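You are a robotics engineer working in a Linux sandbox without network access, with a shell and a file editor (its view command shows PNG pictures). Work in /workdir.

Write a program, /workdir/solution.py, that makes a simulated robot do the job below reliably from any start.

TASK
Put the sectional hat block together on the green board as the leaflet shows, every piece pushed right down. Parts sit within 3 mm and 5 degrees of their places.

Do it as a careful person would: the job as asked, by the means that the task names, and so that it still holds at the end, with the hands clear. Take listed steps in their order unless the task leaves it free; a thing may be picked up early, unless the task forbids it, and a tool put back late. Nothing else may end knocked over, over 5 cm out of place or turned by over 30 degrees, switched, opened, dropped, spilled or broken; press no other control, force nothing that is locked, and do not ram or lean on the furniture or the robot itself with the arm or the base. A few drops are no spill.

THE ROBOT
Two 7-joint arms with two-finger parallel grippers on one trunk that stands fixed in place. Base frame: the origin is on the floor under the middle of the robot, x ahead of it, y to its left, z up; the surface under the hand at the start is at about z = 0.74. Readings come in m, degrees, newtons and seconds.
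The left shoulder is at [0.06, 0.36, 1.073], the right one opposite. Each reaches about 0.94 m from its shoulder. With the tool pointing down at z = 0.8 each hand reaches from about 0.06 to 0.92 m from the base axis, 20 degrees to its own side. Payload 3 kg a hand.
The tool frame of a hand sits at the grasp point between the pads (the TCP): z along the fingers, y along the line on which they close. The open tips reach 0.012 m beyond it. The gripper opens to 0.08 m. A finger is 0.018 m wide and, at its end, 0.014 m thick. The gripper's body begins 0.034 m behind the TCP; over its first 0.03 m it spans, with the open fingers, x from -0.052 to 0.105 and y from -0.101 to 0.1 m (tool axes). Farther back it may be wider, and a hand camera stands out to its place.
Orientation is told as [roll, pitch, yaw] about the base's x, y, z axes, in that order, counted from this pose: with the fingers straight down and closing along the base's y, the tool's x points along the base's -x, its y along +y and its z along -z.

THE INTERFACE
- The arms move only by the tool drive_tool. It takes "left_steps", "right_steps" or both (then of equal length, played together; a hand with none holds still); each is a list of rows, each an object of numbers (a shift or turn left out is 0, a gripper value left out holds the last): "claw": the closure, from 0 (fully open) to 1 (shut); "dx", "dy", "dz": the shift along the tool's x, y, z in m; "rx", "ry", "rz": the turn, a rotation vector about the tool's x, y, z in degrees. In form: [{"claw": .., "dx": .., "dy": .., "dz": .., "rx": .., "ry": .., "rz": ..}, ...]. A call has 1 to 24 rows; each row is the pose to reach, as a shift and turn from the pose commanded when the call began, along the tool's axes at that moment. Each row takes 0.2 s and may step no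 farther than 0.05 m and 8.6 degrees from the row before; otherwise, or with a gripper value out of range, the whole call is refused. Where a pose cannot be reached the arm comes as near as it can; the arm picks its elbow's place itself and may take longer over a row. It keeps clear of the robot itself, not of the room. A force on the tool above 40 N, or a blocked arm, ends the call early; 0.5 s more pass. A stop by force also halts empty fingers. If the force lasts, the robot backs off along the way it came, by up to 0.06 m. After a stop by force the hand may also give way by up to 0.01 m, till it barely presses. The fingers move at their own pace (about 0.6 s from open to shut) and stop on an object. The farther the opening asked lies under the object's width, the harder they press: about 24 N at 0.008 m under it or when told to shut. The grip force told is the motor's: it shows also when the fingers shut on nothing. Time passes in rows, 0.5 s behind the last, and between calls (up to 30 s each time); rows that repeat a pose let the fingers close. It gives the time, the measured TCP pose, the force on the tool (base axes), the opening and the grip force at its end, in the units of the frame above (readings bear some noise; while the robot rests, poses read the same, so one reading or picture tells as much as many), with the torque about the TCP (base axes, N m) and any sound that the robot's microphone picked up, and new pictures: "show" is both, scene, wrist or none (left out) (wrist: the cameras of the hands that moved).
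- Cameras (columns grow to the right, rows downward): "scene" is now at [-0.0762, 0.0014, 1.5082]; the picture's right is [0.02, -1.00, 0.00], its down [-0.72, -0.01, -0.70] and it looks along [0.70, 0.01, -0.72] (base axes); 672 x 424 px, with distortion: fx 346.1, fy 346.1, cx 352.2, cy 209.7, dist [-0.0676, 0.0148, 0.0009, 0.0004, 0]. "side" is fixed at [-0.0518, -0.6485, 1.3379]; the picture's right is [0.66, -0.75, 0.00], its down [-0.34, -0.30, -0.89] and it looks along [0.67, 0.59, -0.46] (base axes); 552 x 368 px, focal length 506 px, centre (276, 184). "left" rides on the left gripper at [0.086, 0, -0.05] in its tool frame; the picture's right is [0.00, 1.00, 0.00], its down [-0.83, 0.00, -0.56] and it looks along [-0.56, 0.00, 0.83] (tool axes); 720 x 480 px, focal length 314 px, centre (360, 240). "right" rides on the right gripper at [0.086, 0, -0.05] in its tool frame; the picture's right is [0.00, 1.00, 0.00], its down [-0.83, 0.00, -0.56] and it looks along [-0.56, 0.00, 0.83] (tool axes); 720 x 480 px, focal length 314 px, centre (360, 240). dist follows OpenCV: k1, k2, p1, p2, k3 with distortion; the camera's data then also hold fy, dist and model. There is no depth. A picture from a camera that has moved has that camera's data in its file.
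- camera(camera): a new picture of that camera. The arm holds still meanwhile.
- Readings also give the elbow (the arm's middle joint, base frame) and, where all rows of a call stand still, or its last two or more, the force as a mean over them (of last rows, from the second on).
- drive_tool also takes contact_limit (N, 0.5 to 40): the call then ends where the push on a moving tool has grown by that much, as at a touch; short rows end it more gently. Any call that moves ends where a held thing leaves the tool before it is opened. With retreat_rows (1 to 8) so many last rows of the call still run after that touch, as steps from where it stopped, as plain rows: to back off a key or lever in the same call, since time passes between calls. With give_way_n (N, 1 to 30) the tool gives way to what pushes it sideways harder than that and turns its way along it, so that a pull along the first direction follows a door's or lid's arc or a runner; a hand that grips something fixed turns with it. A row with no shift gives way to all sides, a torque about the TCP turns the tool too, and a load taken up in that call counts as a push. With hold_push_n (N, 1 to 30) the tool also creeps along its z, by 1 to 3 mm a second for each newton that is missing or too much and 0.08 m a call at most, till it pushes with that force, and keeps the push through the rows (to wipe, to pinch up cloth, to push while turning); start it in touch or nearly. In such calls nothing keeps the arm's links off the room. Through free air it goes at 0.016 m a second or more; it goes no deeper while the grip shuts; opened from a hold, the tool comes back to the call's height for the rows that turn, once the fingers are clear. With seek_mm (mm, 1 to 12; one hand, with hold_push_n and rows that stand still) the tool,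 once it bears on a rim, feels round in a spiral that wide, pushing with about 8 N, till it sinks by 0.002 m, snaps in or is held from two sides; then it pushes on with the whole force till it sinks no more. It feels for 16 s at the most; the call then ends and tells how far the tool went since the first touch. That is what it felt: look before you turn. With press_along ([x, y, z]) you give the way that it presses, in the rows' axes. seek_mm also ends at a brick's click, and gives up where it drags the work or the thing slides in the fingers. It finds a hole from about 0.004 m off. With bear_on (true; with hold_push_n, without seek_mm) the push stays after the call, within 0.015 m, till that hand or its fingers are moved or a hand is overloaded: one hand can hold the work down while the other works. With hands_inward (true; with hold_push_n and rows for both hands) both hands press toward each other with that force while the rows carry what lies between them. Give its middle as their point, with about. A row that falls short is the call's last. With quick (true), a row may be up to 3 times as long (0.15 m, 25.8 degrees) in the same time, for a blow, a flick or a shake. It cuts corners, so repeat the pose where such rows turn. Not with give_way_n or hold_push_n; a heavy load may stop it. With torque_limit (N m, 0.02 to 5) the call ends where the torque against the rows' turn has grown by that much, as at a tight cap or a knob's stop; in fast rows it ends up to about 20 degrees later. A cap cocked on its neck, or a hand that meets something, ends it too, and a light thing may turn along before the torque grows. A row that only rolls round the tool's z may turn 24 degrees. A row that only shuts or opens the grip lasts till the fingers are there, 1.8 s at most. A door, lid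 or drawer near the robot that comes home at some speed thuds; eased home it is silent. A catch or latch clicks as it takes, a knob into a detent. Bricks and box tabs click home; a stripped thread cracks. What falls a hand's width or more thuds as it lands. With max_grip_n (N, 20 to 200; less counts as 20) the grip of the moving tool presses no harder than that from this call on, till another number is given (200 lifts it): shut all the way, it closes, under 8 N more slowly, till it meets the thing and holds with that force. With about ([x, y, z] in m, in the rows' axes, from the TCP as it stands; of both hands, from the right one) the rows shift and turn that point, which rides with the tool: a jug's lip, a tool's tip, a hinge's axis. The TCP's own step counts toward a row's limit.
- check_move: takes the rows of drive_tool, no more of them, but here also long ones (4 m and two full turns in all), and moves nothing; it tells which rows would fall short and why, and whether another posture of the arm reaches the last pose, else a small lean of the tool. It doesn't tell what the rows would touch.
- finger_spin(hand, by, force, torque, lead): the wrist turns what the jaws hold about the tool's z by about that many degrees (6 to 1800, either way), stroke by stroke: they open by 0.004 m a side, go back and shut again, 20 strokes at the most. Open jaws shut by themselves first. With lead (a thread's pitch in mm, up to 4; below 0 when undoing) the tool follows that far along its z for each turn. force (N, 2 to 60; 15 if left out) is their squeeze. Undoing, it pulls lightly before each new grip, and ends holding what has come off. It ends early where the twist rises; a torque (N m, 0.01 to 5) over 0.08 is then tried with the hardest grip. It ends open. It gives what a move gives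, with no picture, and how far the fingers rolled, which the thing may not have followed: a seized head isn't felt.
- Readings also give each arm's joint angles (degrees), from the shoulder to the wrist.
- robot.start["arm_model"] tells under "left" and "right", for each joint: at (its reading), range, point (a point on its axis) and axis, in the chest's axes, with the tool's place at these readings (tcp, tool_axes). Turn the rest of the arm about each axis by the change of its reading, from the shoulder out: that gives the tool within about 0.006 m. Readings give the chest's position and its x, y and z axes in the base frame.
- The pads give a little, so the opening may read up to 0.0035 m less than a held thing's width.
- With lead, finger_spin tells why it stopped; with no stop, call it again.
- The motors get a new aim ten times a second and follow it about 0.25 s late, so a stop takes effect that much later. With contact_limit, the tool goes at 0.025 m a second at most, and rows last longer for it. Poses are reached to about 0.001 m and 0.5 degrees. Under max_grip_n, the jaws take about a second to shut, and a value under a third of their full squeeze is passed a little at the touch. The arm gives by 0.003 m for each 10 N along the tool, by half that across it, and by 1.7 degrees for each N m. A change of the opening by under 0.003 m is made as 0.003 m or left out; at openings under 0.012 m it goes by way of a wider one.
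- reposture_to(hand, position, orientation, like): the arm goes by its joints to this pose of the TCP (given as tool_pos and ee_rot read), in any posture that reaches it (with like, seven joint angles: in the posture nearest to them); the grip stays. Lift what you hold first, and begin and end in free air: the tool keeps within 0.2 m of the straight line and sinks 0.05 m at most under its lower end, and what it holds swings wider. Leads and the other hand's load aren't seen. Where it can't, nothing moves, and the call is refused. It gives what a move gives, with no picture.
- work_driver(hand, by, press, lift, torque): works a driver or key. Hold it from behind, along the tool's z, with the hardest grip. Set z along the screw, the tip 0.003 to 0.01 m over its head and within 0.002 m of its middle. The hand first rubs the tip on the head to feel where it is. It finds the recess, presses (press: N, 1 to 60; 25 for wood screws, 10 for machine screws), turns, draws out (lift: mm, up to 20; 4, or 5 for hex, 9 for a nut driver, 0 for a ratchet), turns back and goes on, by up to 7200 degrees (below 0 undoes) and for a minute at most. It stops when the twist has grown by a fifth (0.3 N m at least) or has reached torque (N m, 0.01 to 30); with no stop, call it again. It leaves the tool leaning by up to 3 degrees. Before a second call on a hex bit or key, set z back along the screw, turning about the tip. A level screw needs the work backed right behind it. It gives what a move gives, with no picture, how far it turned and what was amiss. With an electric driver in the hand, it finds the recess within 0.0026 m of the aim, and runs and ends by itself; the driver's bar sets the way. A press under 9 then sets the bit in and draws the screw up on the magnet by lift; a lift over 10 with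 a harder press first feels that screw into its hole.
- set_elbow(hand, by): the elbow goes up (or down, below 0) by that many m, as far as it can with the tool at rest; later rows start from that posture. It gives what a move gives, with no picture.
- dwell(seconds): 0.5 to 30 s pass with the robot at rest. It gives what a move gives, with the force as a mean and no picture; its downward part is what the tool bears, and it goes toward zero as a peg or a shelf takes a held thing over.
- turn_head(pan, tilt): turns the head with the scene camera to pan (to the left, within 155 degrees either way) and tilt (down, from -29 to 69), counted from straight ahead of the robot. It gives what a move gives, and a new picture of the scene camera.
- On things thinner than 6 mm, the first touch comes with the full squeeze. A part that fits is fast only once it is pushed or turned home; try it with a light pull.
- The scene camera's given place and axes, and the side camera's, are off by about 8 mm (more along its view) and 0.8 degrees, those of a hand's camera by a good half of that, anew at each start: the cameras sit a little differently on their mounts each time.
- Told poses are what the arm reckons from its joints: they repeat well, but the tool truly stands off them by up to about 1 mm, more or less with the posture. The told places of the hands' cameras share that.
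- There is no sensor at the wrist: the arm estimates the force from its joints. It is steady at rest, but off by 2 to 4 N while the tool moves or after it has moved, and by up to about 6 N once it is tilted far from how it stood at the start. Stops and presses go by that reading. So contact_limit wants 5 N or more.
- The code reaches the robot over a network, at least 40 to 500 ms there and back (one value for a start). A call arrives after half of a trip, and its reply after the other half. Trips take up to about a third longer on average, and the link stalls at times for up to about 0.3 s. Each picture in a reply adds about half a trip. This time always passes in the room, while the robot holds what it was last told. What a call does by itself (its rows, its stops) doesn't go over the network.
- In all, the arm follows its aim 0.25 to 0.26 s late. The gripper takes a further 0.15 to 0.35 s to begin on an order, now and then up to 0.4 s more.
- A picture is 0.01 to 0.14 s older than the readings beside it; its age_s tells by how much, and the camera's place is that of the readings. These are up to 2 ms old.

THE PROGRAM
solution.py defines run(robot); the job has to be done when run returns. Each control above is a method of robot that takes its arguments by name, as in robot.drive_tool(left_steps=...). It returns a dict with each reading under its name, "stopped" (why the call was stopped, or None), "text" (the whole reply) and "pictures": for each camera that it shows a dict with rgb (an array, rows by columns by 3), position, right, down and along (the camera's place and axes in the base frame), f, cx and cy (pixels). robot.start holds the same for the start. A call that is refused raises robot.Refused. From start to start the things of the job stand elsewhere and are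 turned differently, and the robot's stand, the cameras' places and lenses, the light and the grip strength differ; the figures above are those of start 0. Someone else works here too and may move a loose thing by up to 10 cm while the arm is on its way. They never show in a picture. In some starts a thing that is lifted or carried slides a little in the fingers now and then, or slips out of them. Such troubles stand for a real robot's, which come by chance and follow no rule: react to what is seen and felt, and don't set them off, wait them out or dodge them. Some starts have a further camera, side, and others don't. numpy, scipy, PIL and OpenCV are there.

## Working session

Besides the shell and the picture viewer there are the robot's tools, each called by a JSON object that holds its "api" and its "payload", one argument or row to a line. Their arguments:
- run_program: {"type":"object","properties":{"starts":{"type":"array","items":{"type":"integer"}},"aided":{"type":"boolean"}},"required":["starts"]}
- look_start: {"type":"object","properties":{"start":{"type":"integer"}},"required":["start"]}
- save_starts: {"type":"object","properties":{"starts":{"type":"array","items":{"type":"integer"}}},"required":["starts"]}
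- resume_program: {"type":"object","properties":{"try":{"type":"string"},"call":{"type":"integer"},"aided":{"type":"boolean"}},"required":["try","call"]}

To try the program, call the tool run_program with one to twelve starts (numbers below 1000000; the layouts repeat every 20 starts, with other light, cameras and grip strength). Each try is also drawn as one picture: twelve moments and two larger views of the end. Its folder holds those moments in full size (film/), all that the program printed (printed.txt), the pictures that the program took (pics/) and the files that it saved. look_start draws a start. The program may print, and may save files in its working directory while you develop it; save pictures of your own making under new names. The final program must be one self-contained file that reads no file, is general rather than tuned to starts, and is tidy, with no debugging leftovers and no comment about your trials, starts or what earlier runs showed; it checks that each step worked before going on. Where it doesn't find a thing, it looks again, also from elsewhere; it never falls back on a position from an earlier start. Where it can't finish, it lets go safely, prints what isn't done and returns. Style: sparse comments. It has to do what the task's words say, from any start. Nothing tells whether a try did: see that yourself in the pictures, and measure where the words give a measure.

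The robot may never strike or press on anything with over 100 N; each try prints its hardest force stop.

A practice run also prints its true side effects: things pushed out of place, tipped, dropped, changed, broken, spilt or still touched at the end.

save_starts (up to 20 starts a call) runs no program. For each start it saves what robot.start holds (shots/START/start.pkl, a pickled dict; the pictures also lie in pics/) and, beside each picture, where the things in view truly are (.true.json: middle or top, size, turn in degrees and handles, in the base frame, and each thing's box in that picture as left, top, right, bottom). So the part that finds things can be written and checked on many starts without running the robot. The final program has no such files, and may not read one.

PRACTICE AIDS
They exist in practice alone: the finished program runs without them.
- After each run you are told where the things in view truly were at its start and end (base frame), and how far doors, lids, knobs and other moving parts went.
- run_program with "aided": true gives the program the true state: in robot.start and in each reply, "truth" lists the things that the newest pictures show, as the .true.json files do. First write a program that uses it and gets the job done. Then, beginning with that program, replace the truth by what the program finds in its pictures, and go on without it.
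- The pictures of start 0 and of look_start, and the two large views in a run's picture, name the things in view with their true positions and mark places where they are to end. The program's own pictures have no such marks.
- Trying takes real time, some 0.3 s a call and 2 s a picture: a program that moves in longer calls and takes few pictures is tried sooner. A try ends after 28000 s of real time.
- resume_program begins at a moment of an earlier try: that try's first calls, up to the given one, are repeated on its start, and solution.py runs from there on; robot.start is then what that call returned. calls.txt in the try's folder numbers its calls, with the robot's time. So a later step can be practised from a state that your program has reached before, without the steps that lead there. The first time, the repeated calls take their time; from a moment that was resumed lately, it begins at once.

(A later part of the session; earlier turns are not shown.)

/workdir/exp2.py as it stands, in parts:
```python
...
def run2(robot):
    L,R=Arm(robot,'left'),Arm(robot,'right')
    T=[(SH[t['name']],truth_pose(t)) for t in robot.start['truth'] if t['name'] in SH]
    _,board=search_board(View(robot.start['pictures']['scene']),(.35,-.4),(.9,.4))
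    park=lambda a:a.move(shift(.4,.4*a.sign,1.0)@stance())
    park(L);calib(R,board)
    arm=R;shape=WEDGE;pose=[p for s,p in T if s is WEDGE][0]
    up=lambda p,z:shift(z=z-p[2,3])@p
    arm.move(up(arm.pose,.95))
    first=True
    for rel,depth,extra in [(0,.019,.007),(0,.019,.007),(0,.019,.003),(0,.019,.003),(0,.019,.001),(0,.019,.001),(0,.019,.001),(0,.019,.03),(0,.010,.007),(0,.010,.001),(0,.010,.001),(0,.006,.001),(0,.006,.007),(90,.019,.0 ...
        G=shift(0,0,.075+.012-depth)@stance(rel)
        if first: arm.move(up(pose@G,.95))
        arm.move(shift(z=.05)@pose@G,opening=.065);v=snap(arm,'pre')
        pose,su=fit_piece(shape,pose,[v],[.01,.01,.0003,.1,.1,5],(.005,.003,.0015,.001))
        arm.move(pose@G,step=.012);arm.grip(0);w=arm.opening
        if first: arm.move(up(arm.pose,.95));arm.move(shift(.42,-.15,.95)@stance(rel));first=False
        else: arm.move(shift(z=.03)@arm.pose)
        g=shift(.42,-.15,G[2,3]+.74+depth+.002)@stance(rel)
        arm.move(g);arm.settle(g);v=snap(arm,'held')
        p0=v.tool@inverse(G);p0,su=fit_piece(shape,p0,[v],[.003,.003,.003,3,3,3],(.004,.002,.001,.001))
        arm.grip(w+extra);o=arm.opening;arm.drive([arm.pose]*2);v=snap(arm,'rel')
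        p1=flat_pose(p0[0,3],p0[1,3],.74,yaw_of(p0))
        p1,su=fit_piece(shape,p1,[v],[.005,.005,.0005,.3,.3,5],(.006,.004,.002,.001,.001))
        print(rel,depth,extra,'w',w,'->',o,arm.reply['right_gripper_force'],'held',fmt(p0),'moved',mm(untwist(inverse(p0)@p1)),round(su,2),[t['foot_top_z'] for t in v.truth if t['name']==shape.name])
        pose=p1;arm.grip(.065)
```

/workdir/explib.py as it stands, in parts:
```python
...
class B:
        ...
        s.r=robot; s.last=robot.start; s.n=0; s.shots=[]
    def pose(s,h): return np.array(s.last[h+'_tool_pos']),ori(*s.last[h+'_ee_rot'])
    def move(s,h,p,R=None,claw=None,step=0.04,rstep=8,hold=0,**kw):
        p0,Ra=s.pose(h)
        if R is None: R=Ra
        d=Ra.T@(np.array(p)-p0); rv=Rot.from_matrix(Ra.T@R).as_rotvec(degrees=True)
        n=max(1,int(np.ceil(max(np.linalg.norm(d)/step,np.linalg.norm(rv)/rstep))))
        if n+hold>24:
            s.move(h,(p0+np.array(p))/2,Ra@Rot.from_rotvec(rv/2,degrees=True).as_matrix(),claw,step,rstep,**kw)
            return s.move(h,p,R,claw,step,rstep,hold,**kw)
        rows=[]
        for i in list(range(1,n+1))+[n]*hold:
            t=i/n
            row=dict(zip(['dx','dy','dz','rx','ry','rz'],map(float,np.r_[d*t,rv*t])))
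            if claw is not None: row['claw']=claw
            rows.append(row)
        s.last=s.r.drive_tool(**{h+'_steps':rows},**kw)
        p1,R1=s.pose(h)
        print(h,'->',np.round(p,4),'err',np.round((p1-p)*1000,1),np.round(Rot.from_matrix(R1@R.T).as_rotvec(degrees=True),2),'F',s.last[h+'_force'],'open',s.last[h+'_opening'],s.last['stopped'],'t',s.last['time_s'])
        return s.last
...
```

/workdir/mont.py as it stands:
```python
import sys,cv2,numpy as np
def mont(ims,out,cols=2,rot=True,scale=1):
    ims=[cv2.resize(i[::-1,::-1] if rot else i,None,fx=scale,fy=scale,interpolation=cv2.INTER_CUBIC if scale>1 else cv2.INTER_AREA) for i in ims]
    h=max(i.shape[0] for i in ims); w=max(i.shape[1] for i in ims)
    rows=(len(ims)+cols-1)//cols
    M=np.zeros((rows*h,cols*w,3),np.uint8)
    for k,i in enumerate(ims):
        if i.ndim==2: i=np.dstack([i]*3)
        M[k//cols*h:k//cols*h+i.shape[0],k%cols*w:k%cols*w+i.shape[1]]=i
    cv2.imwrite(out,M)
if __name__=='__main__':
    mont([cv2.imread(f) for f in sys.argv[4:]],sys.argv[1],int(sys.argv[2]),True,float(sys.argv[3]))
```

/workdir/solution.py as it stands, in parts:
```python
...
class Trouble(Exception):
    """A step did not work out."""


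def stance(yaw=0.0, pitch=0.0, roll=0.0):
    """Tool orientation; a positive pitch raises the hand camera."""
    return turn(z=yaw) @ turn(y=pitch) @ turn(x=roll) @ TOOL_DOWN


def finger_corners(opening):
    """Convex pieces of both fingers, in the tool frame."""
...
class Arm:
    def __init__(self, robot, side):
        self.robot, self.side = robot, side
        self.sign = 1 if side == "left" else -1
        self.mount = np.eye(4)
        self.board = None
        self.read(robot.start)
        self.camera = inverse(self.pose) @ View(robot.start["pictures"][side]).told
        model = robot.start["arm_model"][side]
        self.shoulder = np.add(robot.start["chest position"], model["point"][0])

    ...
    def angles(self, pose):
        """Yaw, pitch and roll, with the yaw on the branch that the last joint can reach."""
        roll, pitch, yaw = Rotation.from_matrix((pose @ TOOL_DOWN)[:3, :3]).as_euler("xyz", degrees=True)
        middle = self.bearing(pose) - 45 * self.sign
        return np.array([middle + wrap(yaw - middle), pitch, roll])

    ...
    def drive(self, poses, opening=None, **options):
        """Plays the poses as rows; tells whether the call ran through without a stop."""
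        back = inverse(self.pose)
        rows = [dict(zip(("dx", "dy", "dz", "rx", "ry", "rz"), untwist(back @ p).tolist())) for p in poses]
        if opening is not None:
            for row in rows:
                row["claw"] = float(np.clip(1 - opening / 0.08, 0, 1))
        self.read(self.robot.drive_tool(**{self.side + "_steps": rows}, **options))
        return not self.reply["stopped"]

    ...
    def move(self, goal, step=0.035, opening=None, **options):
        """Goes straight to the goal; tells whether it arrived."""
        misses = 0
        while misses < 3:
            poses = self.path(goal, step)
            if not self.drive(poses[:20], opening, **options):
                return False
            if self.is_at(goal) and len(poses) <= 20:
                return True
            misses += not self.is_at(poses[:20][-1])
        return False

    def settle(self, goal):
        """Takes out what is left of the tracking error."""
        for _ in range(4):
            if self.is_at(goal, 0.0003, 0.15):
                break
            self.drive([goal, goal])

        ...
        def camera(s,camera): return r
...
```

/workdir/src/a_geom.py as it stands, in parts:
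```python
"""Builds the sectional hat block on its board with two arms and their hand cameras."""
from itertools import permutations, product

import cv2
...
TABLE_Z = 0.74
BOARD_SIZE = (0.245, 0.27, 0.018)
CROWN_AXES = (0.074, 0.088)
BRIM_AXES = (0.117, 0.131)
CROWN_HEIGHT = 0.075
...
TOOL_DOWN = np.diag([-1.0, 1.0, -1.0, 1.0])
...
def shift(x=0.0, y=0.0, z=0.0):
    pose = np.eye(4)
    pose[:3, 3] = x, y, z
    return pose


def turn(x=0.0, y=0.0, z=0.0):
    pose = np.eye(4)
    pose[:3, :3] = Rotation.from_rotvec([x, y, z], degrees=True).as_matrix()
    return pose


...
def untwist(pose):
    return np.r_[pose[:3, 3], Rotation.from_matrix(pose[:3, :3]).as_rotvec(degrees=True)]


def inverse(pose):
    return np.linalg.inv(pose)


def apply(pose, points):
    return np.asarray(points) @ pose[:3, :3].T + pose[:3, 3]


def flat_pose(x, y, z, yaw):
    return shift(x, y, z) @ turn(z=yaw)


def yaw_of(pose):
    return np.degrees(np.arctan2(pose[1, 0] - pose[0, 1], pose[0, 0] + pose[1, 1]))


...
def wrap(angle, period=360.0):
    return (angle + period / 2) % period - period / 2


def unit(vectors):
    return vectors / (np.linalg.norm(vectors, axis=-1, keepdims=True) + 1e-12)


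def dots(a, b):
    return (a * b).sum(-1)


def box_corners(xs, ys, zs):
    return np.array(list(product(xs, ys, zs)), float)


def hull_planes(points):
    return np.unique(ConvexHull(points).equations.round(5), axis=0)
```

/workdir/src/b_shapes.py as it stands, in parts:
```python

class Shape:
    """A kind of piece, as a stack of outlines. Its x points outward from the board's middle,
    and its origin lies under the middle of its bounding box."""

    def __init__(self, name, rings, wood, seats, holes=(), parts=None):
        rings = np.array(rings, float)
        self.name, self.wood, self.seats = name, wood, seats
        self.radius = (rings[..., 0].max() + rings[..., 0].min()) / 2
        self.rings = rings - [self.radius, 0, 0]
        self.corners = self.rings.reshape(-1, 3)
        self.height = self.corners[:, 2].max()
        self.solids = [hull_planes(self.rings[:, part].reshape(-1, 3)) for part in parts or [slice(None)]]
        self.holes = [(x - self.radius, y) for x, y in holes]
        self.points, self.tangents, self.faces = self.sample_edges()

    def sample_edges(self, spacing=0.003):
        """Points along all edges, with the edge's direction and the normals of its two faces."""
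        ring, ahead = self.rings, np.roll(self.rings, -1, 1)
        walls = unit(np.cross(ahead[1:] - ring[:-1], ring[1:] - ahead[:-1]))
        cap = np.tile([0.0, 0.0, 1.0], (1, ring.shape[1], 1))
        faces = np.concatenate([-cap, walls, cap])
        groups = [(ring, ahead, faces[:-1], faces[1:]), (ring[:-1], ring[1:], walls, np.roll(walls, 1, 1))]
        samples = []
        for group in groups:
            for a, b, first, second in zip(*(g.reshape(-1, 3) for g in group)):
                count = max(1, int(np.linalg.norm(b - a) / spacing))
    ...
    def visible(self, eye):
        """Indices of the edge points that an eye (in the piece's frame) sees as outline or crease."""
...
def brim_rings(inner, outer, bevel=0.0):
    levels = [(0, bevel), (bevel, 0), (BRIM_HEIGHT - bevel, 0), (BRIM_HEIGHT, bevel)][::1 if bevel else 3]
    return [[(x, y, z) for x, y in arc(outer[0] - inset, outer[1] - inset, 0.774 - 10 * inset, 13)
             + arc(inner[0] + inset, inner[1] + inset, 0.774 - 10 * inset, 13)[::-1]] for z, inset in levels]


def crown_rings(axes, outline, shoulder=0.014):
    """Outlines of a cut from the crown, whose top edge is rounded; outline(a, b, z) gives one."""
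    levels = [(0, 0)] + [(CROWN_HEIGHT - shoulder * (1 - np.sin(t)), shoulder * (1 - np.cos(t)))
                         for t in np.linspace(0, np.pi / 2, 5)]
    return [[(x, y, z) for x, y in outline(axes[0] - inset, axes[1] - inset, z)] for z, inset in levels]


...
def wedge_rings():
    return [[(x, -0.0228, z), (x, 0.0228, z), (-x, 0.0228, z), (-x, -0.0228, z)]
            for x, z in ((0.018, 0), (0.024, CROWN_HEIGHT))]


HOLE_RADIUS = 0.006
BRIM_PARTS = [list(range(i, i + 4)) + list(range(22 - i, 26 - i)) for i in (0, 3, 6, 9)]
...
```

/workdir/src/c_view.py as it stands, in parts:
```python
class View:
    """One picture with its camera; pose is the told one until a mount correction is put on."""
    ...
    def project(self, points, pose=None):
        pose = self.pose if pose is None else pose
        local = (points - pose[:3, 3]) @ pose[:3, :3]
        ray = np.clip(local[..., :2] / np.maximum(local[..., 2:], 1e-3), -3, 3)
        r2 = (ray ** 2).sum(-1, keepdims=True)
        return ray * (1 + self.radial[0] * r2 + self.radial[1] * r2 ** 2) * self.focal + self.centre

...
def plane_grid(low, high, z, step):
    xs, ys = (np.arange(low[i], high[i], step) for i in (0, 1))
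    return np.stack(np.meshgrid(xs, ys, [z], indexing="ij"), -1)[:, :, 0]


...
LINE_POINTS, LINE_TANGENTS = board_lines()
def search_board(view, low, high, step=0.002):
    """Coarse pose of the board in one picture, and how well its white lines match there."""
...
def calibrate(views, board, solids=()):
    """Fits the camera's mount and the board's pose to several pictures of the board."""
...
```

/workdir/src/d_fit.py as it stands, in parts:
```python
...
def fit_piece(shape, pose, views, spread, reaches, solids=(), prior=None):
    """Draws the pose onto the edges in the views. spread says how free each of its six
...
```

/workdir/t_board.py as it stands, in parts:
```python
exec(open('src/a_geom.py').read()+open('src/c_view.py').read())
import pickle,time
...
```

View /workdir/tmp/m.png

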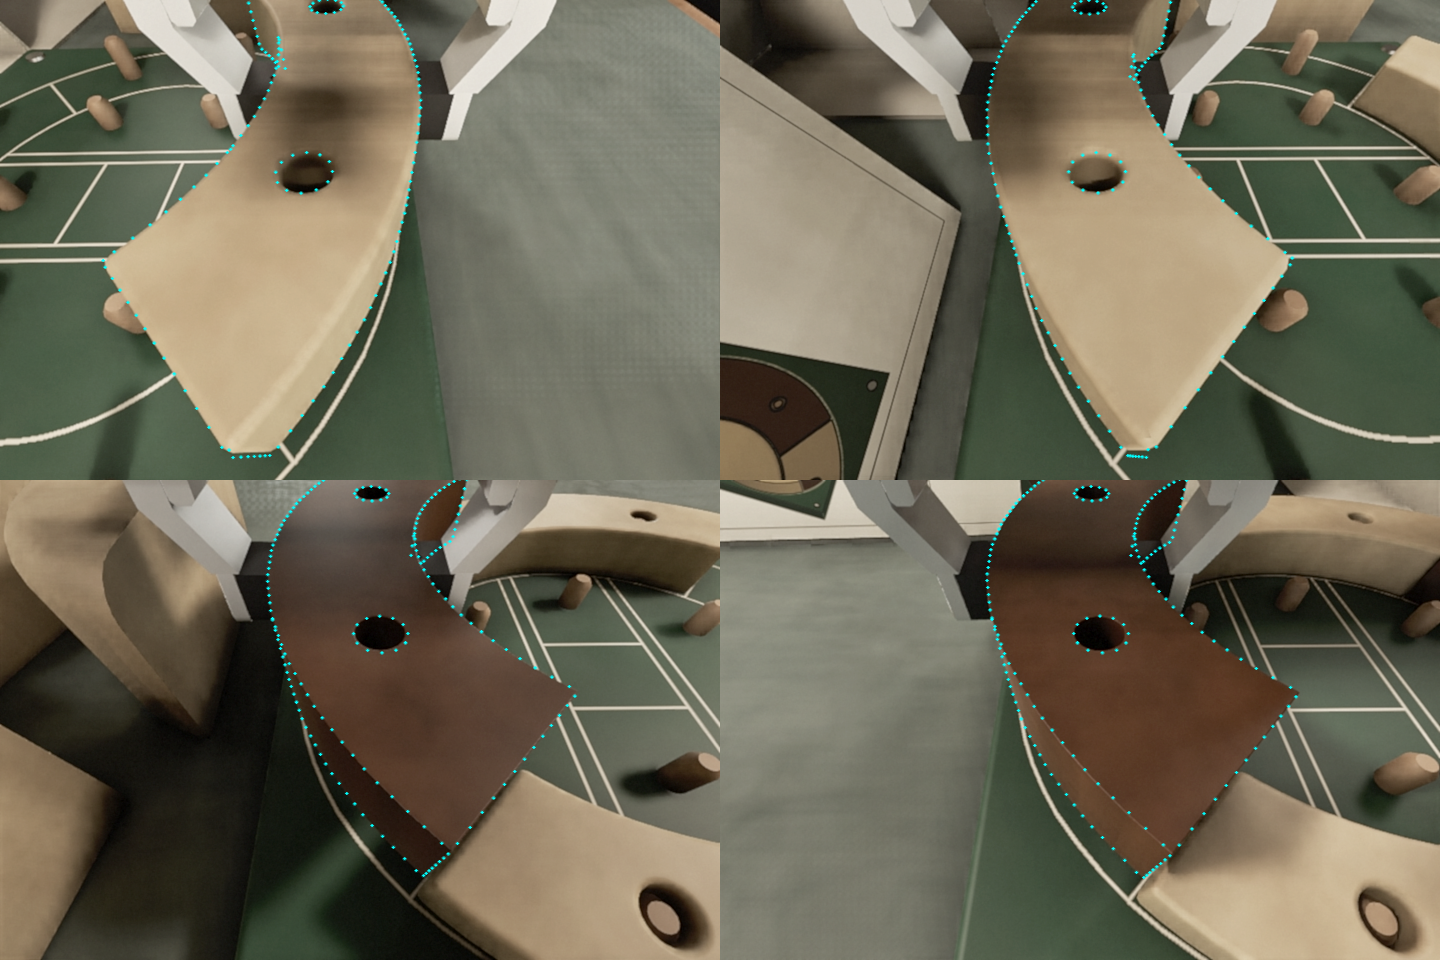

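```bash
cd /workdir && python - <<'EOF'
s=open('src/a_geom.py').read()
s=s.replace('''from itertools import permutations, product
''','''from collections import namedtuple
from itertools import permutations, product
''')
s=s.replace('''def apply(pose, points):''','''def stance(yaw=0.0, pitch=0.0, roll=0.0):
    """Tool orientation; a positive pitch raises the hand camera."""
    return turn(z=yaw) @ turn(y=pitch) @ turn(x=roll) @ TOOL_DOWN


def apply(pose, points):''')
open('src/a_geom.py','w').write(s)

s=open('src/b_shapes.py').read()
s=s.replace('''    def __init__(self, name, rings, wood, seats, holes=(), parts=None):
        rings = np.array(rings, float)
        self.name, self.wood, self.seats = name, wood, seats
''','''    def __init__(self, name, rings, wood, seats, pinches, drop, holes=(), parts=None):
        rings = np.array(rings, float)
        self.name, self.wood, self.seats, self.drop = name, wood, seats, drop
''')
s=s.replace('''        self.points, self.tangents, self.faces = self.sample_edges()
''','''        self.points, self.tangents, self.faces = self.sample_edges()
        self.grasps, self.widths, self.costs = map(np.array, zip(*self.list_grasps(pinches)))

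    def list_grasps(self, pinches):
        """Tool poses in the piece's frame, each with the width gripped and a cost."""
        for pinch, flip, pitch in product(pinches, (-90, 90), range(-36, 37, 6)):
            tool = stance(pinch.angle + flip, pitch)
            along, across = tool[:3, 2], tool[:3, 0]
            tip = [pinch.x - self.radius, pinch.y, self.height - pinch.depth + 0.009 * abs(across[2])]
            tcp = tip - 0.012 * along + min(pinch.depth / 2, 0.01) * along * [1, 1, 0]
            yield shift(*tcp) @ tool, pinch.width, pinch.cost + (pitch / 18) ** 2
''')
s=s.replace('''class Shape:''','''# A place to grip from above: its point, the direction of closing and the reach of the tips.
Pinch = namedtuple("Pinch", "x y angle width depth cost")


class Shape:''')
i=s.index('HOLE_RADIUS = 0.006')
s=s[:i]+'''def brim_pinches(a, b):
    return [Pinch(a * np.cos(t), b * np.sin(t), np.degrees(np.arctan2(a * np.sin(t), b * np.cos(t))),
                  0.041, depth, cost + 4 * t ** 2)
            for t in np.linspace(-0.6, 0.6, 9) for depth, cost in ((0.019, 0), (0.014, 0.5), (0.01, 1.5))]


END_PINCHES = [Pinch(0.059, 0, 0, 0.058, depth, cost) for depth, cost in ((0.035, 0), (0.03, 0.3), (0.025, 1))]
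SIDE_PINCHES = [Pinch(0.048, 0, 0, 0.052, depth, cost) for depth, cost in ((0.035, 0), (0.03, 0.3), (0.025, 1))]
SIDE_PINCHES += [Pinch(0.046, 0, 90, 0.0456, depth, 4) for depth in (0.025, 0.008)]
WEDGE_PINCHES = [Pinch(0, 0, 90, 0.0456, depth, 0) for depth in (0.03, 0.01)] + [Pinch(0, 0, 0, 0.047, 0.02, 3)]
SLIP_PINCHES = [Pinch(0.0265, y, 0, 0.006, 0.011, 50 * abs(y)) for y in (-0.03, -0.015, 0, 0.015, 0.03)]

HOLE_RADIUS = 0.006
BRIM_PARTS = [list(range(i, i + 4)) + list(range(22 - i, 26 - i)) for i in (0, 3, 6, 9)]
LONG_BRIM = Shape("long brim piece", brim_rings((0.076, 0.09), BRIM_AXES, 0.001), "light", (0, 180),
                  brim_pinches(0.0965, 0.1105), 0.013, [(0.0885, -0.042), (0.0885, 0.042)], BRIM_PARTS)
SHORT_BRIM = Shape("short brim piece", brim_rings((0.09, 0.076), BRIM_AXES[::-1]), "dark", (-90, 90),
                   brim_pinches(0.1105, 0.0965), 0.013, [(0.1015, -0.0365), (0.1015, 0.0365)], BRIM_PARTS)
END = Shape("crown end piece", crown_rings(CROWN_AXES[::-1], end_outline), "light", (90, -90), END_PINCHES, 0.006)
SIDE = Shape("crown side piece", crown_rings(CROWN_AXES, side_outline), "light", (0, 180), SIDE_PINCHES, 0.0095)
WEDGE = Shape("crown wedge", wedge_rings(), "dark", (0,), WEDGE_PINCHES, 0.013)
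SLIP = Shape("sizing slip", crown_rings(CROWN_AXES[::-1], slip_outline), "red", (90, -90), SLIP_PINCHES, 0.014)
LEAFLET_ORDER = (LONG_BRIM, SHORT_BRIM, END, SIDE, WEDGE, SLIP)
PEGS = [(sx * x, sy * y, height) for sx, sy in product((-1, 1), repeat=2) for x, y, height in
        ((0.0885, 0.042, 0.02), (0.0365, 0.1015, 0.02), (0.028, 0.054, 0.012), (0.048, 0, 0.012))]


class Piece:
    def __init__(self, shape, pose, seat=None):
        self.shape, self.pose, self.seat = shape, pose, seat

    def solids(self):
        return [(planes, self.pose) for planes in self.shape.solids]


def seat_pose(board, shape, seat):
    return board @ turn(z=seat) @ shift(shape.radius)
'''
open('src/b_shapes.py','w').write(s)
EOF
cat > src/f_arm.py <<'EOF'


class Trouble(Exception):
    """A step did not work out."""


def finger_corners(opening):
    """Convex parts of both fingers, in the tool frame."""
    parts = []
    for side in (-1, 1):
        inner = opening / 2
        pad = box_corners((-0.009, 0.009), side * (inner + np.array([0, 0.014])), (-0.008, 0.012))
        root = box_corners((-0.0105, 0.0105), side * (inner + np.array([0.006, 0.026])), (-0.034,))
        parts += [pad, np.vstack([pad[pad[:, 2] < 0], root])]
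    return parts


def hand_outline():
    """Points on the hand, and for each how it moves along the tool's y as the fingers open."""
    body = []
    for box in (((-0.028, 0.028), (-0.104, 0.104), (-0.1, -0.032)), ((-0.054, -0.028), (-0.07, 0.07), (-0.09, -0.04)),
                ((0.03, 0.107), (-0.02, 0.02), (-0.085, -0.038)), ((-0.06, 0.06), (-0.06, 0.06), (-0.25, -0.1))):
        spacing = 0.011 if box[2][1] > -0.05 else 0.04
        xs, ys = (np.linspace(a, b, int((b - a) / spacing) + 2) for a, b in box[:2])
        body += [box_corners(xs, ys, box[2][1:]), box_corners(box[0], ys[::2], np.linspace(*box[2], 4)[:-1])]
    finger = np.vstack([box_corners((-0.009, 0, 0.009), (0, 0.007, 0.014), (0.012,))] + [
        box_corners((-0.01, 0.01), (inner, outer), (z,))
        for inner, outer, z in ((0, 0.015, -0.002), (0.002, 0.018, -0.014), (0.004, 0.022, -0.024))])
    points = np.vstack(body + [finger, finger * [1, -1, 1]])
    spread = np.zeros(len(points))
    spread[-2 * len(finger):] = np.repeat([0.5, -0.5], len(finger))
    return points, spread[:, None] * [0, 1, 0]


HAND_POINTS, HAND_SPREAD = hand_outline()


def hand_points(opening):
    return HAND_POINTS + np.asarray(opening)[..., None, None] * HAND_SPREAD


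class Arm:
    def __init__(self, robot, side):
        self.robot, self.side = robot, side
        self.sign = 1 if side == "left" else -1
        self.mount = np.eye(4)
        self.board = None
        self.load = None
        self.read(robot.start)
        self.camera = inverse(self.pose) @ View(robot.start["pictures"][side]).told
        self.shoulder = np.add(robot.start["chest position"], robot.start["arm_model"][side]["point"][0])
        self.rest = shift(0.3, 0.48 * self.sign, 1.04) @ stance()

    def read(self, reply):
        roll, pitch, yaw = reply[self.side + "_ee_rot"]
        self.pose = shift(*reply[self.side + "_tool_pos"]) @ stance(yaw, pitch, roll)
        self.force = np.array(reply[self.side + "_force"])
        self.opening = reply[self.side + "_opening"]
        self.reply = reply

    def strain(self, poses):
        """A cost that grows as the arm nears its full stretch or the end of its last joint."""
        axis = poses[..., :3, 2]
        back = self.shoulder - poses[..., :3, 3] + 0.207 * axis
        toward = unit(back - dots(back, axis)[..., None] * axis)
        stretch = np.linalg.norm(back - 0.088 * toward, axis=-1)
        spin = np.degrees(np.arctan2(dots(toward, poses[..., :3, 1]), dots(toward, poses[..., :3, 0])))
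        spin = np.abs(wrap(spin + 45 * self.sign))
        cost = (np.maximum(stretch - 0.685, 0) / 0.012) ** 2 + (np.maximum(spin - 120, 0) / 16) ** 2
        return np.where((stretch < 0.713) & (stretch > 0.17) & (spin < 152), cost, np.inf)

    def angles(self, pose):
        """Yaw, pitch and roll, with the yaw on the branch that the last joint can reach."""
        roll, pitch, yaw = Rotation.from_matrix((pose @ TOOL_DOWN)[:3, :3]).as_euler("xyz", degrees=True)
        x, y = pose[:2, 3] - self.shoulder[:2]
        middle = np.degrees(np.arctan2(y, x)) - 45 * self.sign
        return np.array([middle + wrap(yaw - middle), pitch, roll])

    def drive(self, poses, opening=None, **options):
        """Plays the poses as rows; tells whether the call ran through without a stop."""
        back = inverse(self.pose)
        rows = [dict(zip(("dx", "dy", "dz", "rx", "ry", "rz"), untwist(back @ p).tolist())) for p in poses]
        if opening is not None:
            for row in rows:
                row["claw"] = float(np.clip(1 - opening / 0.08, 0, 1))
        self.read(self.robot.drive_tool(**{self.side + "_steps": rows}, **options))
        if self.load and self.opening < min(0.003, self.load.width / 2):
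            name, self.load = self.load.piece.shape.name, None
            raise Trouble(f"the {name} slipped out of the fingers")
        return not self.reply["stopped"]

    def line(self, start, goal, step):
        """Poses on the straight way to the goal, with a soft beginning and end."""
        first, last = (np.r_[p[:3, 3], self.angles(p)] for p in (start, goal))
        change = last - first
        count = int(max(np.linalg.norm(change[:3]) / step, np.linalg.norm(change[3:]) / 7)) + 1
        shares = np.r_[0.4, np.arange(1, count), count - 0.4, count] / count if count > 2 else np.arange(count) + 1.0
        return [shift(*x[:3]) @ stance(*x[3:]) for x in first + shares[:, None] / shares[-1] * change]

    def is_at(self, goal, within=0.005, degrees=2.0):
        error = untwist(inverse(self.pose) @ goal)
        return np.linalg.norm(error[:3]) < within and np.linalg.norm(error[3:]) < degrees

    def move(self, goal, step=0.03, opening=None, **options):
        """Goes straight to the goal; tells whether it arrived."""
        misses = 0
        while misses < 3:
            poses = self.line(self.pose, goal, step)
            if not self.drive(poses[:24], opening, **options):
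                return False
            if self.is_at(goal) and len(poses) <= 24:
                return True
            misses += not self.is_at(poses[:24][-1])
        return False

    def go(self, goal, step=0.03, opening=None, **options):
        if not self.move(goal, step, opening, **options):
            raise Trouble(f"the {self.side} hand did not get through: {self.reply['stopped'] or 'out of reach'}")

    def rise(self, height):
        self.go(shift(z=height) @ self.pose, 0.015)

    def settle(self, goal):
        """Takes out what is left of the tracking error."""
        for _ in range(3):
            if self.is_at(goal, 0.0004, 0.25):
                break
            self.move(goal)

    def grip(self, opening):
        self.drive([self.pose] * 2, opening)

    def look(self):
        view = View(self.robot.camera(camera=self.side)["pictures"][self.side], self.mount)
        view.tool = view.told @ inverse(self.camera)
        for corners in finger_corners(self.opening):
            grown = corners + 0.0015 * np.sign(corners - corners.mean(0))
            view.solids.append((hull_planes(grown), view.tool))
        return view

    def viewpoint(self, relief, target, distance, yaw, pitch):
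        """A free and reachable tool pose, near the wished yaw and pitch, that looks at the target."""
        sight = np.array([-np.sin(np.radians(22)), 0, np.cos(np.radians(22))])
        offsets = np.array(list(product(range(-180, 180, 15), range(-30, 31, 10), (0, 0.05, 0.1))))
        poses = np.array([shift(*target) @ stance(yaw + a, pitch + b)
                          @ shift(*(-(distance + c) * sight - self.camera[:3, 3])) for a, b, c in offsets])
        cost = ((offsets / [30, 12, 0.04]) ** 2).sum(1) + self.strain(poses)
        cost[relief.clearance(poses, hand_points(0.08)) < 0.012] = np.inf
        return poses[cost.argmin()] if np.isfinite(cost.min()) else None

    def travel(self, relief, goal, opening=None):
        """Goes up as far as it must, across and down, by the lowest way that is free."""
        points = hand_points(0.08 if opening else self.opening)
        if self.load:
            points = np.vstack([points, apply(self.load.held, self.load.piece.shape.points)])
        ways = []
        for pull in (0, 0.05, 0.1, 0.2):
            stops = [self.pose.copy(), goal.copy()]
            if pull:
                stops[1:1] = [shift(x=-pull) @ self.pose, shift(x=-pull) @ goal]
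            poses = np.array([self.pose] + [p for a, b in zip(stops, stops[1:]) for p in self.line(a, b, 0.01)])
            level = (poses[:, 2, 3] - relief.clearance(poses, points)).max() + 0.01
            for pose in (*stops, *poses):
                pose[2, 3] = max(pose[2, 3], level)
            blocked = np.isinf(self.strain(poses[1:])).mean()
            ways.append((max(level - goal[2, 3], 0) + 0.3 * pull + blocked, stops))
        stops = min(ways, key=lambda way: way[0])[1]
        for k, stop in enumerate([*stops, goal]):
            if not self.is_at(stop, 0.002, 1.0):
                self.go(stop, 0.03, opening if k else None)
EOF
cat > src/g_plan.py <<'EOF'


class Relief:
    """Heights of all that stands on the table, widened by a few millimetres."""
    CELL = 0.002
    GRID = plane_grid((0.0, -0.9), (1.2, 0.9), 0.0, CELL)

    def __init__(self, board, pieces=(), fixtures=()):
        ahead, aside, _ = np.moveaxis(self.GRID - board[:3, 3], -1, 0)
        # The leaflets stand behind the board: the left one leans back, the right one forward.
        foot = 0.146 - 0.1 * np.maximum(aside - 0.15, 0)
        rise = np.where((aside < -0.05) & (ahead > 0.19), 1.0, 2 * (ahead - foot))
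        self.heights = (TABLE_Z + np.clip(rise, 0, 0.27)).astype(np.float32)
        length, width, thickness = BOARD_SIZE
        blocks = [(box_corners((-length / 2, length / 2), (-width / 2, width / 2), (-thickness, 0)), board)]
        blocks += [(box_corners((x - 0.004, x + 0.004), (y - 0.004, y + 0.004), (0, z)), board) for x, y, z in PEGS]
        for corners, pose in (*blocks, *fixtures):
            self.add(corners, [hull_planes(corners)], pose)
        for piece in pieces:
            self.add(piece.shape.corners, piece.shape.solids, piece.pose)
        self.heights = cv2.dilate(self.heights, cv2.getStructuringElement(cv2.MORPH_ELLIPSE, (5, 5)))

    def cells(self, points):
        index = ((points[..., :2] - self.GRID[0, 0, :2]) / self.CELL + 0.5).astype(int)
        return np.clip(index, 0, np.array(self.heights.shape) - 1)

    def add(self, corners, solids, pose):
        cells = self.cells(apply(pose, corners))
        window = tuple(slice(a, b + 1) for a, b in zip(cells.min(0), cells.max(0)))
        for planes in solids:
            planes = planes @ inverse(pose)
            slope = np.where(np.abs(planes[:, 2]) < 1e-6, 1e-6, planes[:, 2])
            cut = -(self.GRID[window] @ planes[:, :3].T + planes[:, 3]) / slope
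            top, bottom = cut[..., slope > 0].min(-1), cut[..., slope < 0].max(-1)
            self.heights[window] = np.maximum(self.heights[window], np.where(top > bottom, top, 0))

    def clearance(self, poses, points):
        """How far each pose could sink before one of its points touches something."""
        world = points @ poses[..., :3, :3].swapaxes(-1, -2) + poses[..., None, :3, 3]
        cells = self.cells(world)
        return (world[..., 2] - self.heights[cells[..., 0], cells[..., 1]]).min(-1)


# grasp indexes the shape's grasps; seat is None where the piece is only set down on the table.
Plan = namedtuple("Plan", "cost arm piece grasp goal seat")
Load = namedtuple("Load", "piece held width")
SLIP_LEAN = 20.0


def slip_entry(goal):
    """Poses in which a slip enters its gap edge first, so that it nudges the wedge to the middle."""
    lean = SLIP_LEAN
    way = np.array([(7.0, 81, lean), (7.0, 74.3, lean), (0, 71.8, lean), (-0.5, 69.5, lean / 2), (-0.4, 66, 0), (0, 62, 0)])
    steps = np.array([np.interp(np.arange(0, 5.1, 1 / 3), range(6), column) for column in way.T]).T
    return [goal @ shift(out / 1000 - 0.003, 0, z / 1000) @ turn(y=-angle) @ shift(0.003) for out, z, angle in steps]


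def pick_costs(arm, relief, shape, pose):
    """What each grasp costs on a piece that stands at the pose."""
    tools = pose @ shape.grasps
    cost = shape.costs + arm.strain(tools)
    usable = np.isfinite(cost)
    for shove, price in (((0, 0), np.inf), ((0.004, 0), 0.5), ((-0.004, 0), 0.5), ((0, 0.004), 0.5), ((0, -0.004), 0.5)):
        points = hand_points(shape.widths[usable] + 0.012) + np.abs(HAND_SPREAD[:, 1:2] * 2 - 1) * [*shove, 0]
        cost[usable] += np.where(relief.clearance(tools[usable], points) < 0.001, price, 0)
    return cost


def release_height(relief, tools, width):
    """How far above its place a piece has to be let go, for the hand to stay clear."""
    return np.maximum(0.001 - relief.clearance(tools, hand_points(width + 0.008)), 0)


def place_costs(arm, relief, shape, goal, drop):
    tools = goal @ shape.grasps
    cost = arm.strain(tools)
    if shape is SLIP:
        leaning = slip_entry(goal)[1] @ shape.grasps
        cost = np.maximum(cost, arm.strain(leaning))
    usable = np.isfinite(cost)
    early = release_height(relief, tools[usable], shape.widths[usable])
    cost[usable] += np.where(early > drop, np.inf, early / 0.005)
    return cost
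EOF
cat > src/h_job.py <<'EOF'


class Job:
    def __init__(self, robot):
        self.robot = robot
        self.arms = [Arm(robot, "left"), Arm(robot, "right")]
        self.board = None
        self.pieces = []
        self.fixtures = []

    def relief(self, without=None):
        return Relief(self.board, [p for p in self.pieces if p is not without], self.fixtures)

    def solids(self, without=None):
        return [solid for p in self.pieces if p is not without for solid in p.solids()]

    def use(self, arm):
        """Clears the way for one arm."""
        for other in self.arms:
            if other is not arm and not other.is_at(other.rest, 0.02, 10):
                other.travel(self.relief(), other.rest)

    def look_around(self, arm, target, distance, wishes):
        self.use(arm)
        relief, views = self.relief(), []
        for yaw, pitch in wishes:
            pose = arm.viewpoint(relief, target, distance, yaw * arm.sign, pitch)
            if pose is not None:
                arm.travel(relief, pose, 0.08)
                views.append(arm.look())
        return views

    def find_board(self):
        for arm in self.arms:
            arm.go(shift(z=max(0, 1.04 - arm.pose[2, 3])) @ arm.pose)
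            arm.go(arm.rest)
        score, self.board = search_board(View(self.robot.camera(camera="scene")["pictures"]["scene"]), (0.35, -0.4), (0.9, 0.4))
        for arm in self.arms:
            views = self.look_around(arm, self.board[:3, 3], 0.3, [(0, 0)])
            _, self.board = search_board(views[0], self.board[:2, 3] - 0.08, self.board[:2, 3] + 0.08)
            views += self.look_around(arm, self.board[:3, 3], 0.25, [(0, -15), (-75, 10), (-150, 12)])
            arm.mount, arm.board, share = calibrate(views, self.board)
            self.board = arm.board
            log(arm.side, mm(untwist(arm.mount)), fmt(arm.board), share)
            self.survey(arm)

    def survey(self, arm):
        target = self.board[:3, 3] + [-0.06, 0.34 * arm.sign, 0.02]
        views = self.look_around(arm, target, 0.32, [(-150, 15), (-75, 15), (0, 15), (50, 0)])
        self.detect(views, arm)

    def plan_seating(self, piece, pose, seat, relief, bare):
        """The cheapest way for one hand to take the piece from the pose straight to the seat."""
        shape, plans = piece.shape, []
        for arm in self.arms:
            taking = pick_costs(arm, relief, shape, pose)
            for flip in (0, 180) if shape is WEDGE else (0,):
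                goal = seat_pose(arm.board, shape, seat + flip)
                cost = taking + place_costs(arm, bare, shape, goal, shape.drop)
                plans.append(Plan(cost.min(), arm, piece, cost.argmin(), goal, seat))
        return min(plans, key=lambda plan: plan.cost)

    def free_spots(self, shape, relief):
        """Poses on the bare table in which the piece has room around it."""
        reach = np.linalg.norm(shape.corners[:, :2], axis=1).max() + 0.02
        disc = plane_grid((-reach, -reach), (reach + 0.001, reach + 0.001), 0.001, 0.008).reshape(-1, 3)
        disc = disc[np.linalg.norm(disc[:, :2], axis=1) <= reach]
        spots = [shift(x, y, TABLE_Z) for x in np.arange(0.36, 0.7, 0.02) for y in np.arange(-0.4, 0.41, 0.04)]
        spots = [spot for spot in spots if relief.clearance(spot, disc) > 0]
        wishes = [self.board[:3, 3] + [-0.22, y, 0] for y in (0, -0.15, 0.15)]
        return [min(spots, key=lambda spot: np.linalg.norm(spot[:3, 3] - wish)) @ turn(z=yaw)
                for wish in wishes if spots for yaw in range(0, 360, 30)]

    def plan_detour(self, piece, seats, relief, bare):
        """The cheapest way to set the piece down where a new grip takes it to one of the seats."""
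        shape, plans = piece.shape, [Plan(np.inf, *[None] * 5)]
        taking = [pick_costs(arm, relief, shape, piece.pose) for arm in self.arms]
        placing = [np.min([place_costs(arm, bare, shape, seat_pose(arm.board, shape, seat), shape.drop)
                           for seat in seats], 0) for arm in self.arms]
        for spot in self.free_spots(shape, bare):
            there = [pick_costs(arm, bare, shape, spot) for arm in self.arms]
            onward = np.add(there, placing).min()
            for arm, cost in zip(self.arms, np.add(taking, there) - shape.costs):
                plans.append(Plan(cost.min() + onward + 5, arm, piece, cost.argmin(), spot, None))
        return min(plans, key=lambda plan: plan.cost)

    def plan(self, shape):
        loose = [p for p in self.pieces if p.shape is shape and p.seat is None]
        seats = [s for s in shape.seats if all(p.shape is not shape or p.seat != s for p in self.pieces)]
        relief, plans = self.relief(), {}
        for piece in loose:
            bare = self.relief(piece)
            for seat in seats:
                plan = self.plan_seating(piece, piece.pose, seat, relief, bare)
                if plan.cost > 5 and shape is not SLIP:
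                    plan = min(plan, self.plan_detour(piece, [seat], relief, bare), key=lambda p: p.cost)
                plans[piece, seat] = plan
        pairings = [[plans[pair] for pair in zip(loose, order)] for order in permutations(seats)]
        pairing = min(pairings, key=lambda pairing: sum(min(plan.cost, 50) for plan in pairing))
        plan = min(pairing, key=lambda plan: plan.cost, default=None)
        if plan is None or np.isinf(plan.cost):
            raise Trouble(f"no {shape.name} is where a hand can take it")
        return plan

    def pick(self, arm, piece, grasp):
        shape, width = piece.shape, piece.shape.widths[grasp]
        tool, others = shape.grasps[grasp], self.solids(piece)
        self.use(arm)
        relief = self.relief()
        above = 0.01 - relief.clearance(piece.pose @ tool, hand_points(np.array([0, 0.03, 0.06, 0.08]))).min()
        arm.travel(relief, shift(z=above + 0.08) @ piece.pose @ tool, 0.08)
        views = [arm.look()]
        arm.go(shift(z=above + 0.005) @ piece.pose @ tool)
        views.append(arm.look())
        pose, support = fit_piece(shape, piece.pose, views, [0.01, 0.01, 0.0004, 0.1, 0.1, 5], (0.005, 0.003, 0.0015, 0.001), others)
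        log("  pre", mm(untwist(inverse(piece.pose) @ pose)), round(support, 2))
        self.confirm(piece, pose, support, views)
        piece.pose = pose
        arm.go(shift(z=above) @ pose @ tool, opening=width + 0.012)
        arm.grip(width + 0.012)
        arm.go(pose @ tool, 0.005, contact_limit=12)
        arm.settle(pose @ tool)
        arm.grip(0)
        if abs(arm.opening - width) > 0.003:
            raise Trouble(f"the fingers did not close on the {shape.name}")
        view = arm.look()
        pose, support = fit_piece(shape, pose, [view], [0.003, 0.003, 0.0003, 0.5, 0.5, 3], (0.003, 0.002, 0.001, 0.001), others)
        log("  shut", mm(untwist(inverse(piece.pose) @ pose)), round(support, 2), arm.opening)
        arm.load = Load(piece, inverse(view.tool) @ pose, arm.opening)

    def refit_load(self, arm):
        """Looks how the piece sits in the fingers now."""
        piece, held, width = arm.load
        view = arm.look()
        pose, support = fit_piece(piece.shape, view.tool @ held, [view], [0.003] * 3 + [3] * 3, (0.004, 0.002, 0.001, 0.001))
        log("  held", mm(untwist(inverse(view.tool @ held) @ pose)), round(support, 2), arm.opening)
        arm.load = Load(piece, inverse(view.tool) @ pose, width)

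    def deliver(self, plan):
        arm, piece, goal, shape = plan.arm, plan.piece, plan.goal, plan.piece.shape
        relief = self.relief(piece)
        above = 0.01 - relief.clearance(goal, shape.points)
        if plan.seat is not None and shape is WEDGE:
            above = CROWN_HEIGHT + 0.008
        tool = goal @ inverse(arm.load.held)
        above = max(above, release_height(relief, tool, arm.load.width) + 0.01)
        arm.travel(relief, shift(z=above) @ tool)
        self.refit_load(arm)
        tool = goal @ inverse(arm.load.held)
        early = release_height(relief, tool, arm.load.width)
        if shape is SLIP:
            entry = [pose @ inverse(arm.load.held) for pose in slip_entry(goal)]
            arm.go(entry[0], 0.01)
            arm.settle(entry[0])
            if not arm.drive(entry[1:], contact_limit=18):
                raise Trouble("the slip did not enter its gap")
        else:
            arm.go(shift(z=above) @ tool)
            arm.settle(shift(z=above) @ tool)
        arm.move(shift(z=early or -0.001) @ tool, 0.004, contact_limit=15)
        short = arm.pose[2, 3] - tool[2, 3] - early
        log("  down early %.1f short %.1f" % (early * 1e3, short * 1e3), st(arm))
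        if short > 0.003:
            raise Trouble(f"the {shape.name} did not go down")
        width, arm.load = arm.load.width, None
        arm.grip(width + {WEDGE: 0.0012, SLIP: 0.003}.get(shape, 0.008))
        if shape is WEDGE and plan.seat is None:
            arm.grip(width + 0.008)
        piece.pose, piece.seat = goal, plan.seat
        arm.rise(max(0.012 + goal[2, 3] + shape.height - arm.pose[2, 3] + 0.012, 0.01))

    def press(self, arm, piece):
        """Pushes the piece down with the closed fingertips; tells how far it still stands proud."""
        shape = piece.shape
        x = {LONG_BRIM: 0.0945, SHORT_BRIM: 0.1085, END: 0.052, SIDE: 0.044}.get(shape, shape.radius)
        spot = arm.board @ turn(z=piece.seat) @ shift(x, 0, shape.height)
        yaw, relief = arm.angles(arm.pose)[0], self.relief()
        offsets = np.array(list(product(range(-180, 180, 15), range(-36, 37, 6))))
        tools = np.array([shift(*spot[:3, 3]) @ shift(z=0.009 * abs(np.sin(np.radians(b)))) @ stance(yaw + a, b)
                          @ shift(z=-0.012) for a, b in offsets])
        cost = ((offsets / [120, 12]) ** 2).sum(1) + arm.strain(tools)
        cost[relief.clearance(tools, HAND_POINTS[HAND_POINTS[:, 2] < 0]) < 0.003] = np.inf
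        if np.isinf(cost.min()):
            raise Trouble(f"the {shape.name} is out of reach")
        tool = tools[cost.argmin()]
        arm.travel(relief, shift(z=0.022) @ tool)
        arm.grip(0)
        arm.move(shift(z=-0.003) @ tool, 0.004, contact_limit=15)
        proud = arm.pose[2, 3] - tool[2, 3]
        log("  press", offsets[cost.argmin()], round(proud * 1e3, 1), st(arm))
        if proud > 0.002:
            arm.drive([arm.pose] * 15, hold_push_n=25)
            proud = arm.pose[2, 3] - tool[2, 3]
            log("  push", round(proud * 1e3, 1), st(arm))
        arm.rise(0.025)
        return proud

    def build(self):
        self.find_board()
        for shape in LEAFLET_ORDER:
            troubles = 0
            while sum(p.shape is shape and p.seat is not None for p in self.pieces) < len(shape.seats):
                try:
                    plan = self.plan(shape)
                    self.describe(plan)
                    self.pick(plan.arm, plan.piece, plan.grasp)
                    self.deliver(plan)
                    if plan.seat is not None:
                        self.press(plan.arm, plan.piece)
                        self.inspect(plan.arm, plan.piece)
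                except Trouble as trouble:
                    troubles += 1
                    log("TROUBLE", trouble)
                    if not self.recover(trouble) or troubles > 3:
                        return
        self.use(None)
EOF
cat > dbg.py <<'EOF'


import pickle, time
OFF={'long brim piece':90,'short brim piece':0,'crown end piece':0,'crown side piece':90,'crown wedge':90,'sizing slip':0}
SH={s.name:s for s in LEAFLET_ORDER}
def truth_pose(t): return flat_pose(t['centre'][0],t['centre'][1],t['foot_top_z'][0],t['yaw']+OFF[t['name']])
def fmt(p):
    u=untwist(inverse(flat_pose(*p[:3,3],yaw_of(p)))@p)
    return '(%.1f %.1f %.1f) yaw %.1f tilt %.1f %.1f'%(*(p[:3,3]*1000),yaw_of(p),u[3],u[4])
def mm(u): return np.round(np.array(u)*[1e3,1e3,1e3,1,1,1],1).tolist()
SHOTS=[];CALLS=[0]
def log(*a): print('[%d]'%CALLS[0],*a)
class Proxy:
    def __init__(s,robot): s.r=robot;s.start=robot.start;s.Refused=robot.Refused;s.last=None
    def __getattr__(s,name):
        def f(**kw):
            CALLS[0]+=1;s.last=getattr(s.r,name)(**kw)
            if s.last['stopped']: log('   stop:',s.last['stopped'][:150])
            snd=[l for l in s.last['text'].split('\n') if not l.startswith(('left','right','chest','head','time','stop'))]
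            if snd: log('   text:',snd)
            return s.last
        return f
def st(arm):
    r=arm.reply
    return 'F %s open %.1f t %.0f'%(r[arm.side+'_force'],arm.opening*1000,r['time_s'])
_look=Arm.look
def look(arm):
    import sys
    v=_look(arm);v.truth=arm.robot.last.get('truth');f=sys._getframe(1)
    tag=f.f_code.co_name
    if tag=='look_around': tag=f.f_back.f_code.co_name
    SHOTS.append(dict(call=CALLS[0],tag=tag,side=arm.side,mount=arm.mount,tool=v.tool,opening=arm.opening,truth=v.truth,board=arm.board,
       load=arm.load and (arm.load.piece.shape.name,arm.load.held),pieces=[(p.shape.name,p.pose,p.seat) for p in JOB[0].pieces]))
    return v
Arm.look=look
JOB=[]
def describe(self,plan):
    G=plan.piece.shape.grasps[plan.grasp];r,p,y=Rotation.from_matrix((G@TOOL_DOWN)[:3,:3]).as_euler('xyz',degrees=True)
    log('==',plan.piece.shape.name,'seat',plan.seat,plan.arm.side,'cost %.1f'%plan.cost,'G',(G[:3,3]*1e3).round().tolist(),'yaw %.0f pitch %.0f'%(y,p),'from',fmt(plan.piece.pose)[:32])
Job.describe=describe
EOF
cat > aid.py <<'EOF'
def detect(self,views,arm):
    T={}
    for v in views:
        for t in v.truth:
            if t['name'] in SH: T[t['name'],tuple(t['centre'])]=t
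            if t['name']=='slip holder': self.fixtures=[(box_corners((-.031,.031),(-.045,.045),(0,.022)),flat_pose(*t['centre'][:2],.74,t['yaw']))]
    for t in T.values():
        p=truth_pose(t)
        if t['tilt']>3: log('tilted',t);continue
        if not any(np.linalg.norm(q.pose[:3,3]-p[:3,3])<.01 for q in self.pieces): self.pieces.append(Piece(SH[t['name']],p))
Job.detect=detect
def confirm(self,piece,pose,support,views):
    T=[t for t in views[-1].truth+views[0].truth if t['name']==piece.shape.name]
    d=min([np.linalg.norm(truth_pose(t)[:3,3]-pose[:3,3]) for t in T],default=1)
    if d>.004:
        log('moved; truth',[(t['centre'],t['yaw'],t['tilt']) for t in T],[(t['centre'],t['yaw'],t['tilt']) for t in views[0].truth if t['name']==piece.shape.name]);raise Trouble('moved')
Job.confirm=confirm
def inspect(self,arm,piece):
    v=self.look_around(arm,piece.pose[:3,3]+[0,0,piece.shape.height],.17,[(arm.angles(arm.pose)[0]*arm.sign,10)])[0]
    for t in v.truth:
        if t['name']==piece.shape.name and np.linalg.norm(truth_pose(t)[:3,3]-piece.pose[:3,3])<.03:
            log('  truth',mm(untwist(inverse(piece.pose)@truth_pose(t))),t['tilt'])
Job.inspect=inspect
def recover(self,trouble):
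    for arm in self.arms:
        if arm.load: arm.rise(.03);arm.look();return False
    for arm in self.arms:
        if not arm.is_at(arm.rest,.02,10): arm.look();arm.grip(.08);arm.rise(.08);arm.look()
    self.pieces=[p for p in self.pieces if p.seat is not None]
    for arm in self.arms:
        self.detect(self.look_around(arm,self.board[:3,3],.3,[(0,10),(-90,10)]),arm);self.survey(arm)
    return True
Job.recover=recover
def run(robot):
    t=time.process_time()
    try:
        JOB.append(Job(Proxy(robot)));JOB[0].build()
    finally:
        pickle.dump(SHOTS,open('shots.pkl','wb'));log('cpu',time.process_time()-t)
EOF
cat > dev.py <<'EOF'
import glob,pickle,time,json
exec(''.join(open(f).read() for f in sorted(glob.glob('/workdir/src/*.py'))))
exec(open('/workdir/dbg.py').read())
from mont import mont
def load_view(run,s):
    base='%s/pics/%03d_%s'%(run,s['call'],s['side'])
    j=json.load(open(base+'.json'));j['rgb']=cv2.imread(base+'.png')[...,::-1]
    v=View(j,s['mount']);v.tool=s['tool'];v.truth=s['truth'];v.meta=s
    for c in finger_corners(s['opening']): v.solids.append((hull_planes(c+0.0015*np.sign(c-c.mean(0))),v.tool))
    return v
def shots(run): return pickle.load(open(run+'/shots.pkl','rb'))
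def draw(view,items,scale=2,gamma=0.8):
    im=(255*(view.rgb[...,::-1]/255)**gamma).astype(np.uint8)
    im=cv2.resize(im,None,fx=scale,fy=scale,interpolation=cv2.INTER_CUBIC)
    for shape,pose in items:
        if shape is None: P=apply(pose,LINE_POINTS)
        elif isinstance(shape,np.ndarray): P=apply(pose,shape)
        else: P=apply(pose,shape.points[shape.visible(apply(inverse(pose),view.pose[:3,3]))])
        for u in (view.project(P)+.5)*scale-.5:
            cv2.circle(im,tuple(np.round(u*16).astype(int)),12,(255,255,0),-1,cv2.LINE_AA,4)
    return im
EOF
cat > t_plan.py <<'EOF'
exec(open('dev.py').read())
import sys
BO={0:(.69,.02),3:(.69,.02),7:(.69,.02),12:(.69,.02),13:(.69,.02),1:(.59,-.03),4:(.59,-.03),2:(.64,-.13),10:(.64,-.13),5:(.59,-.08),14:(.59,-.08),16:(.59,-.08),6:(.64,.07),8:(.59,.02),9:(.69,.07),11:(.69,-.03),17:(.69,-.03),15:(.74,.02),18:(.64,.02),19:(.69,-.08)}
class Rob: pass
for s in map(int,sys.argv[1:]):
    r=Rob();r.start=pickle.load(open(f'shots/{s}/start.pkl','rb'))
    job=Job(r);job.board=flat_pose(BO[s][0]+.002,BO[s][1],.758,0)
    for a in job.arms:a.board=job.board
    T={}
    for f in glob.glob(f'shots/{s}/pics/*.true.json'):
        j=json.load(open(f)); j=j if isinstance(j,list) else j.get('things',j)
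        for t in j:
            if t['name'] in SH: T[(t['name'],tuple(t['centre']))]=t
    job.pieces=[Piece(SH[t['name']],truth_pose(t)) for t in T.values()]
    t0=time.time();print('--- start',s,BO[s],len(job.pieces))
    for shape in LEAFLET_ORDER:
        while sum(p.shape is shape and p.seat is not None for p in job.pieces)<len(shape.seats):
            try: plan=job.plan(shape)
            except Trouble as e:
                print('FAIL',e)
                job.pieces=[p for p in job.pieces if p.shape is not shape]+[Piece(shape,seat_pose(job.board,shape,q),q) for q in shape.seats];continue
            early=release_height(job.relief(plan.piece),plan.goal@shape.grasps[plan.grasp],shape.widths[plan.grasp])
            if plan.cost>3.5 or plan.seat is None: print('early %4.1f'%(early*1e3),end=' ');job.describe(plan)
            plan.piece.pose,plan.piece.seat=plan.goal,plan.seat
    print('time %.0f'%(time.time()-t0))
EOF
(python t_plan.py 0 1 2 3 4 5 6 7 8 9 > tmp/a.txt & python t_plan.py 10 11 12 13 14 15 16 17 18 19 > tmp/b.txt; wait); cat tmp/a.txt tmp/b.txt | cut -c1-135 | sed 's/\[0\] == //; s/ piece//; s/from.*//'
```

```text
--- start 0 (0.69, 0.02) 11
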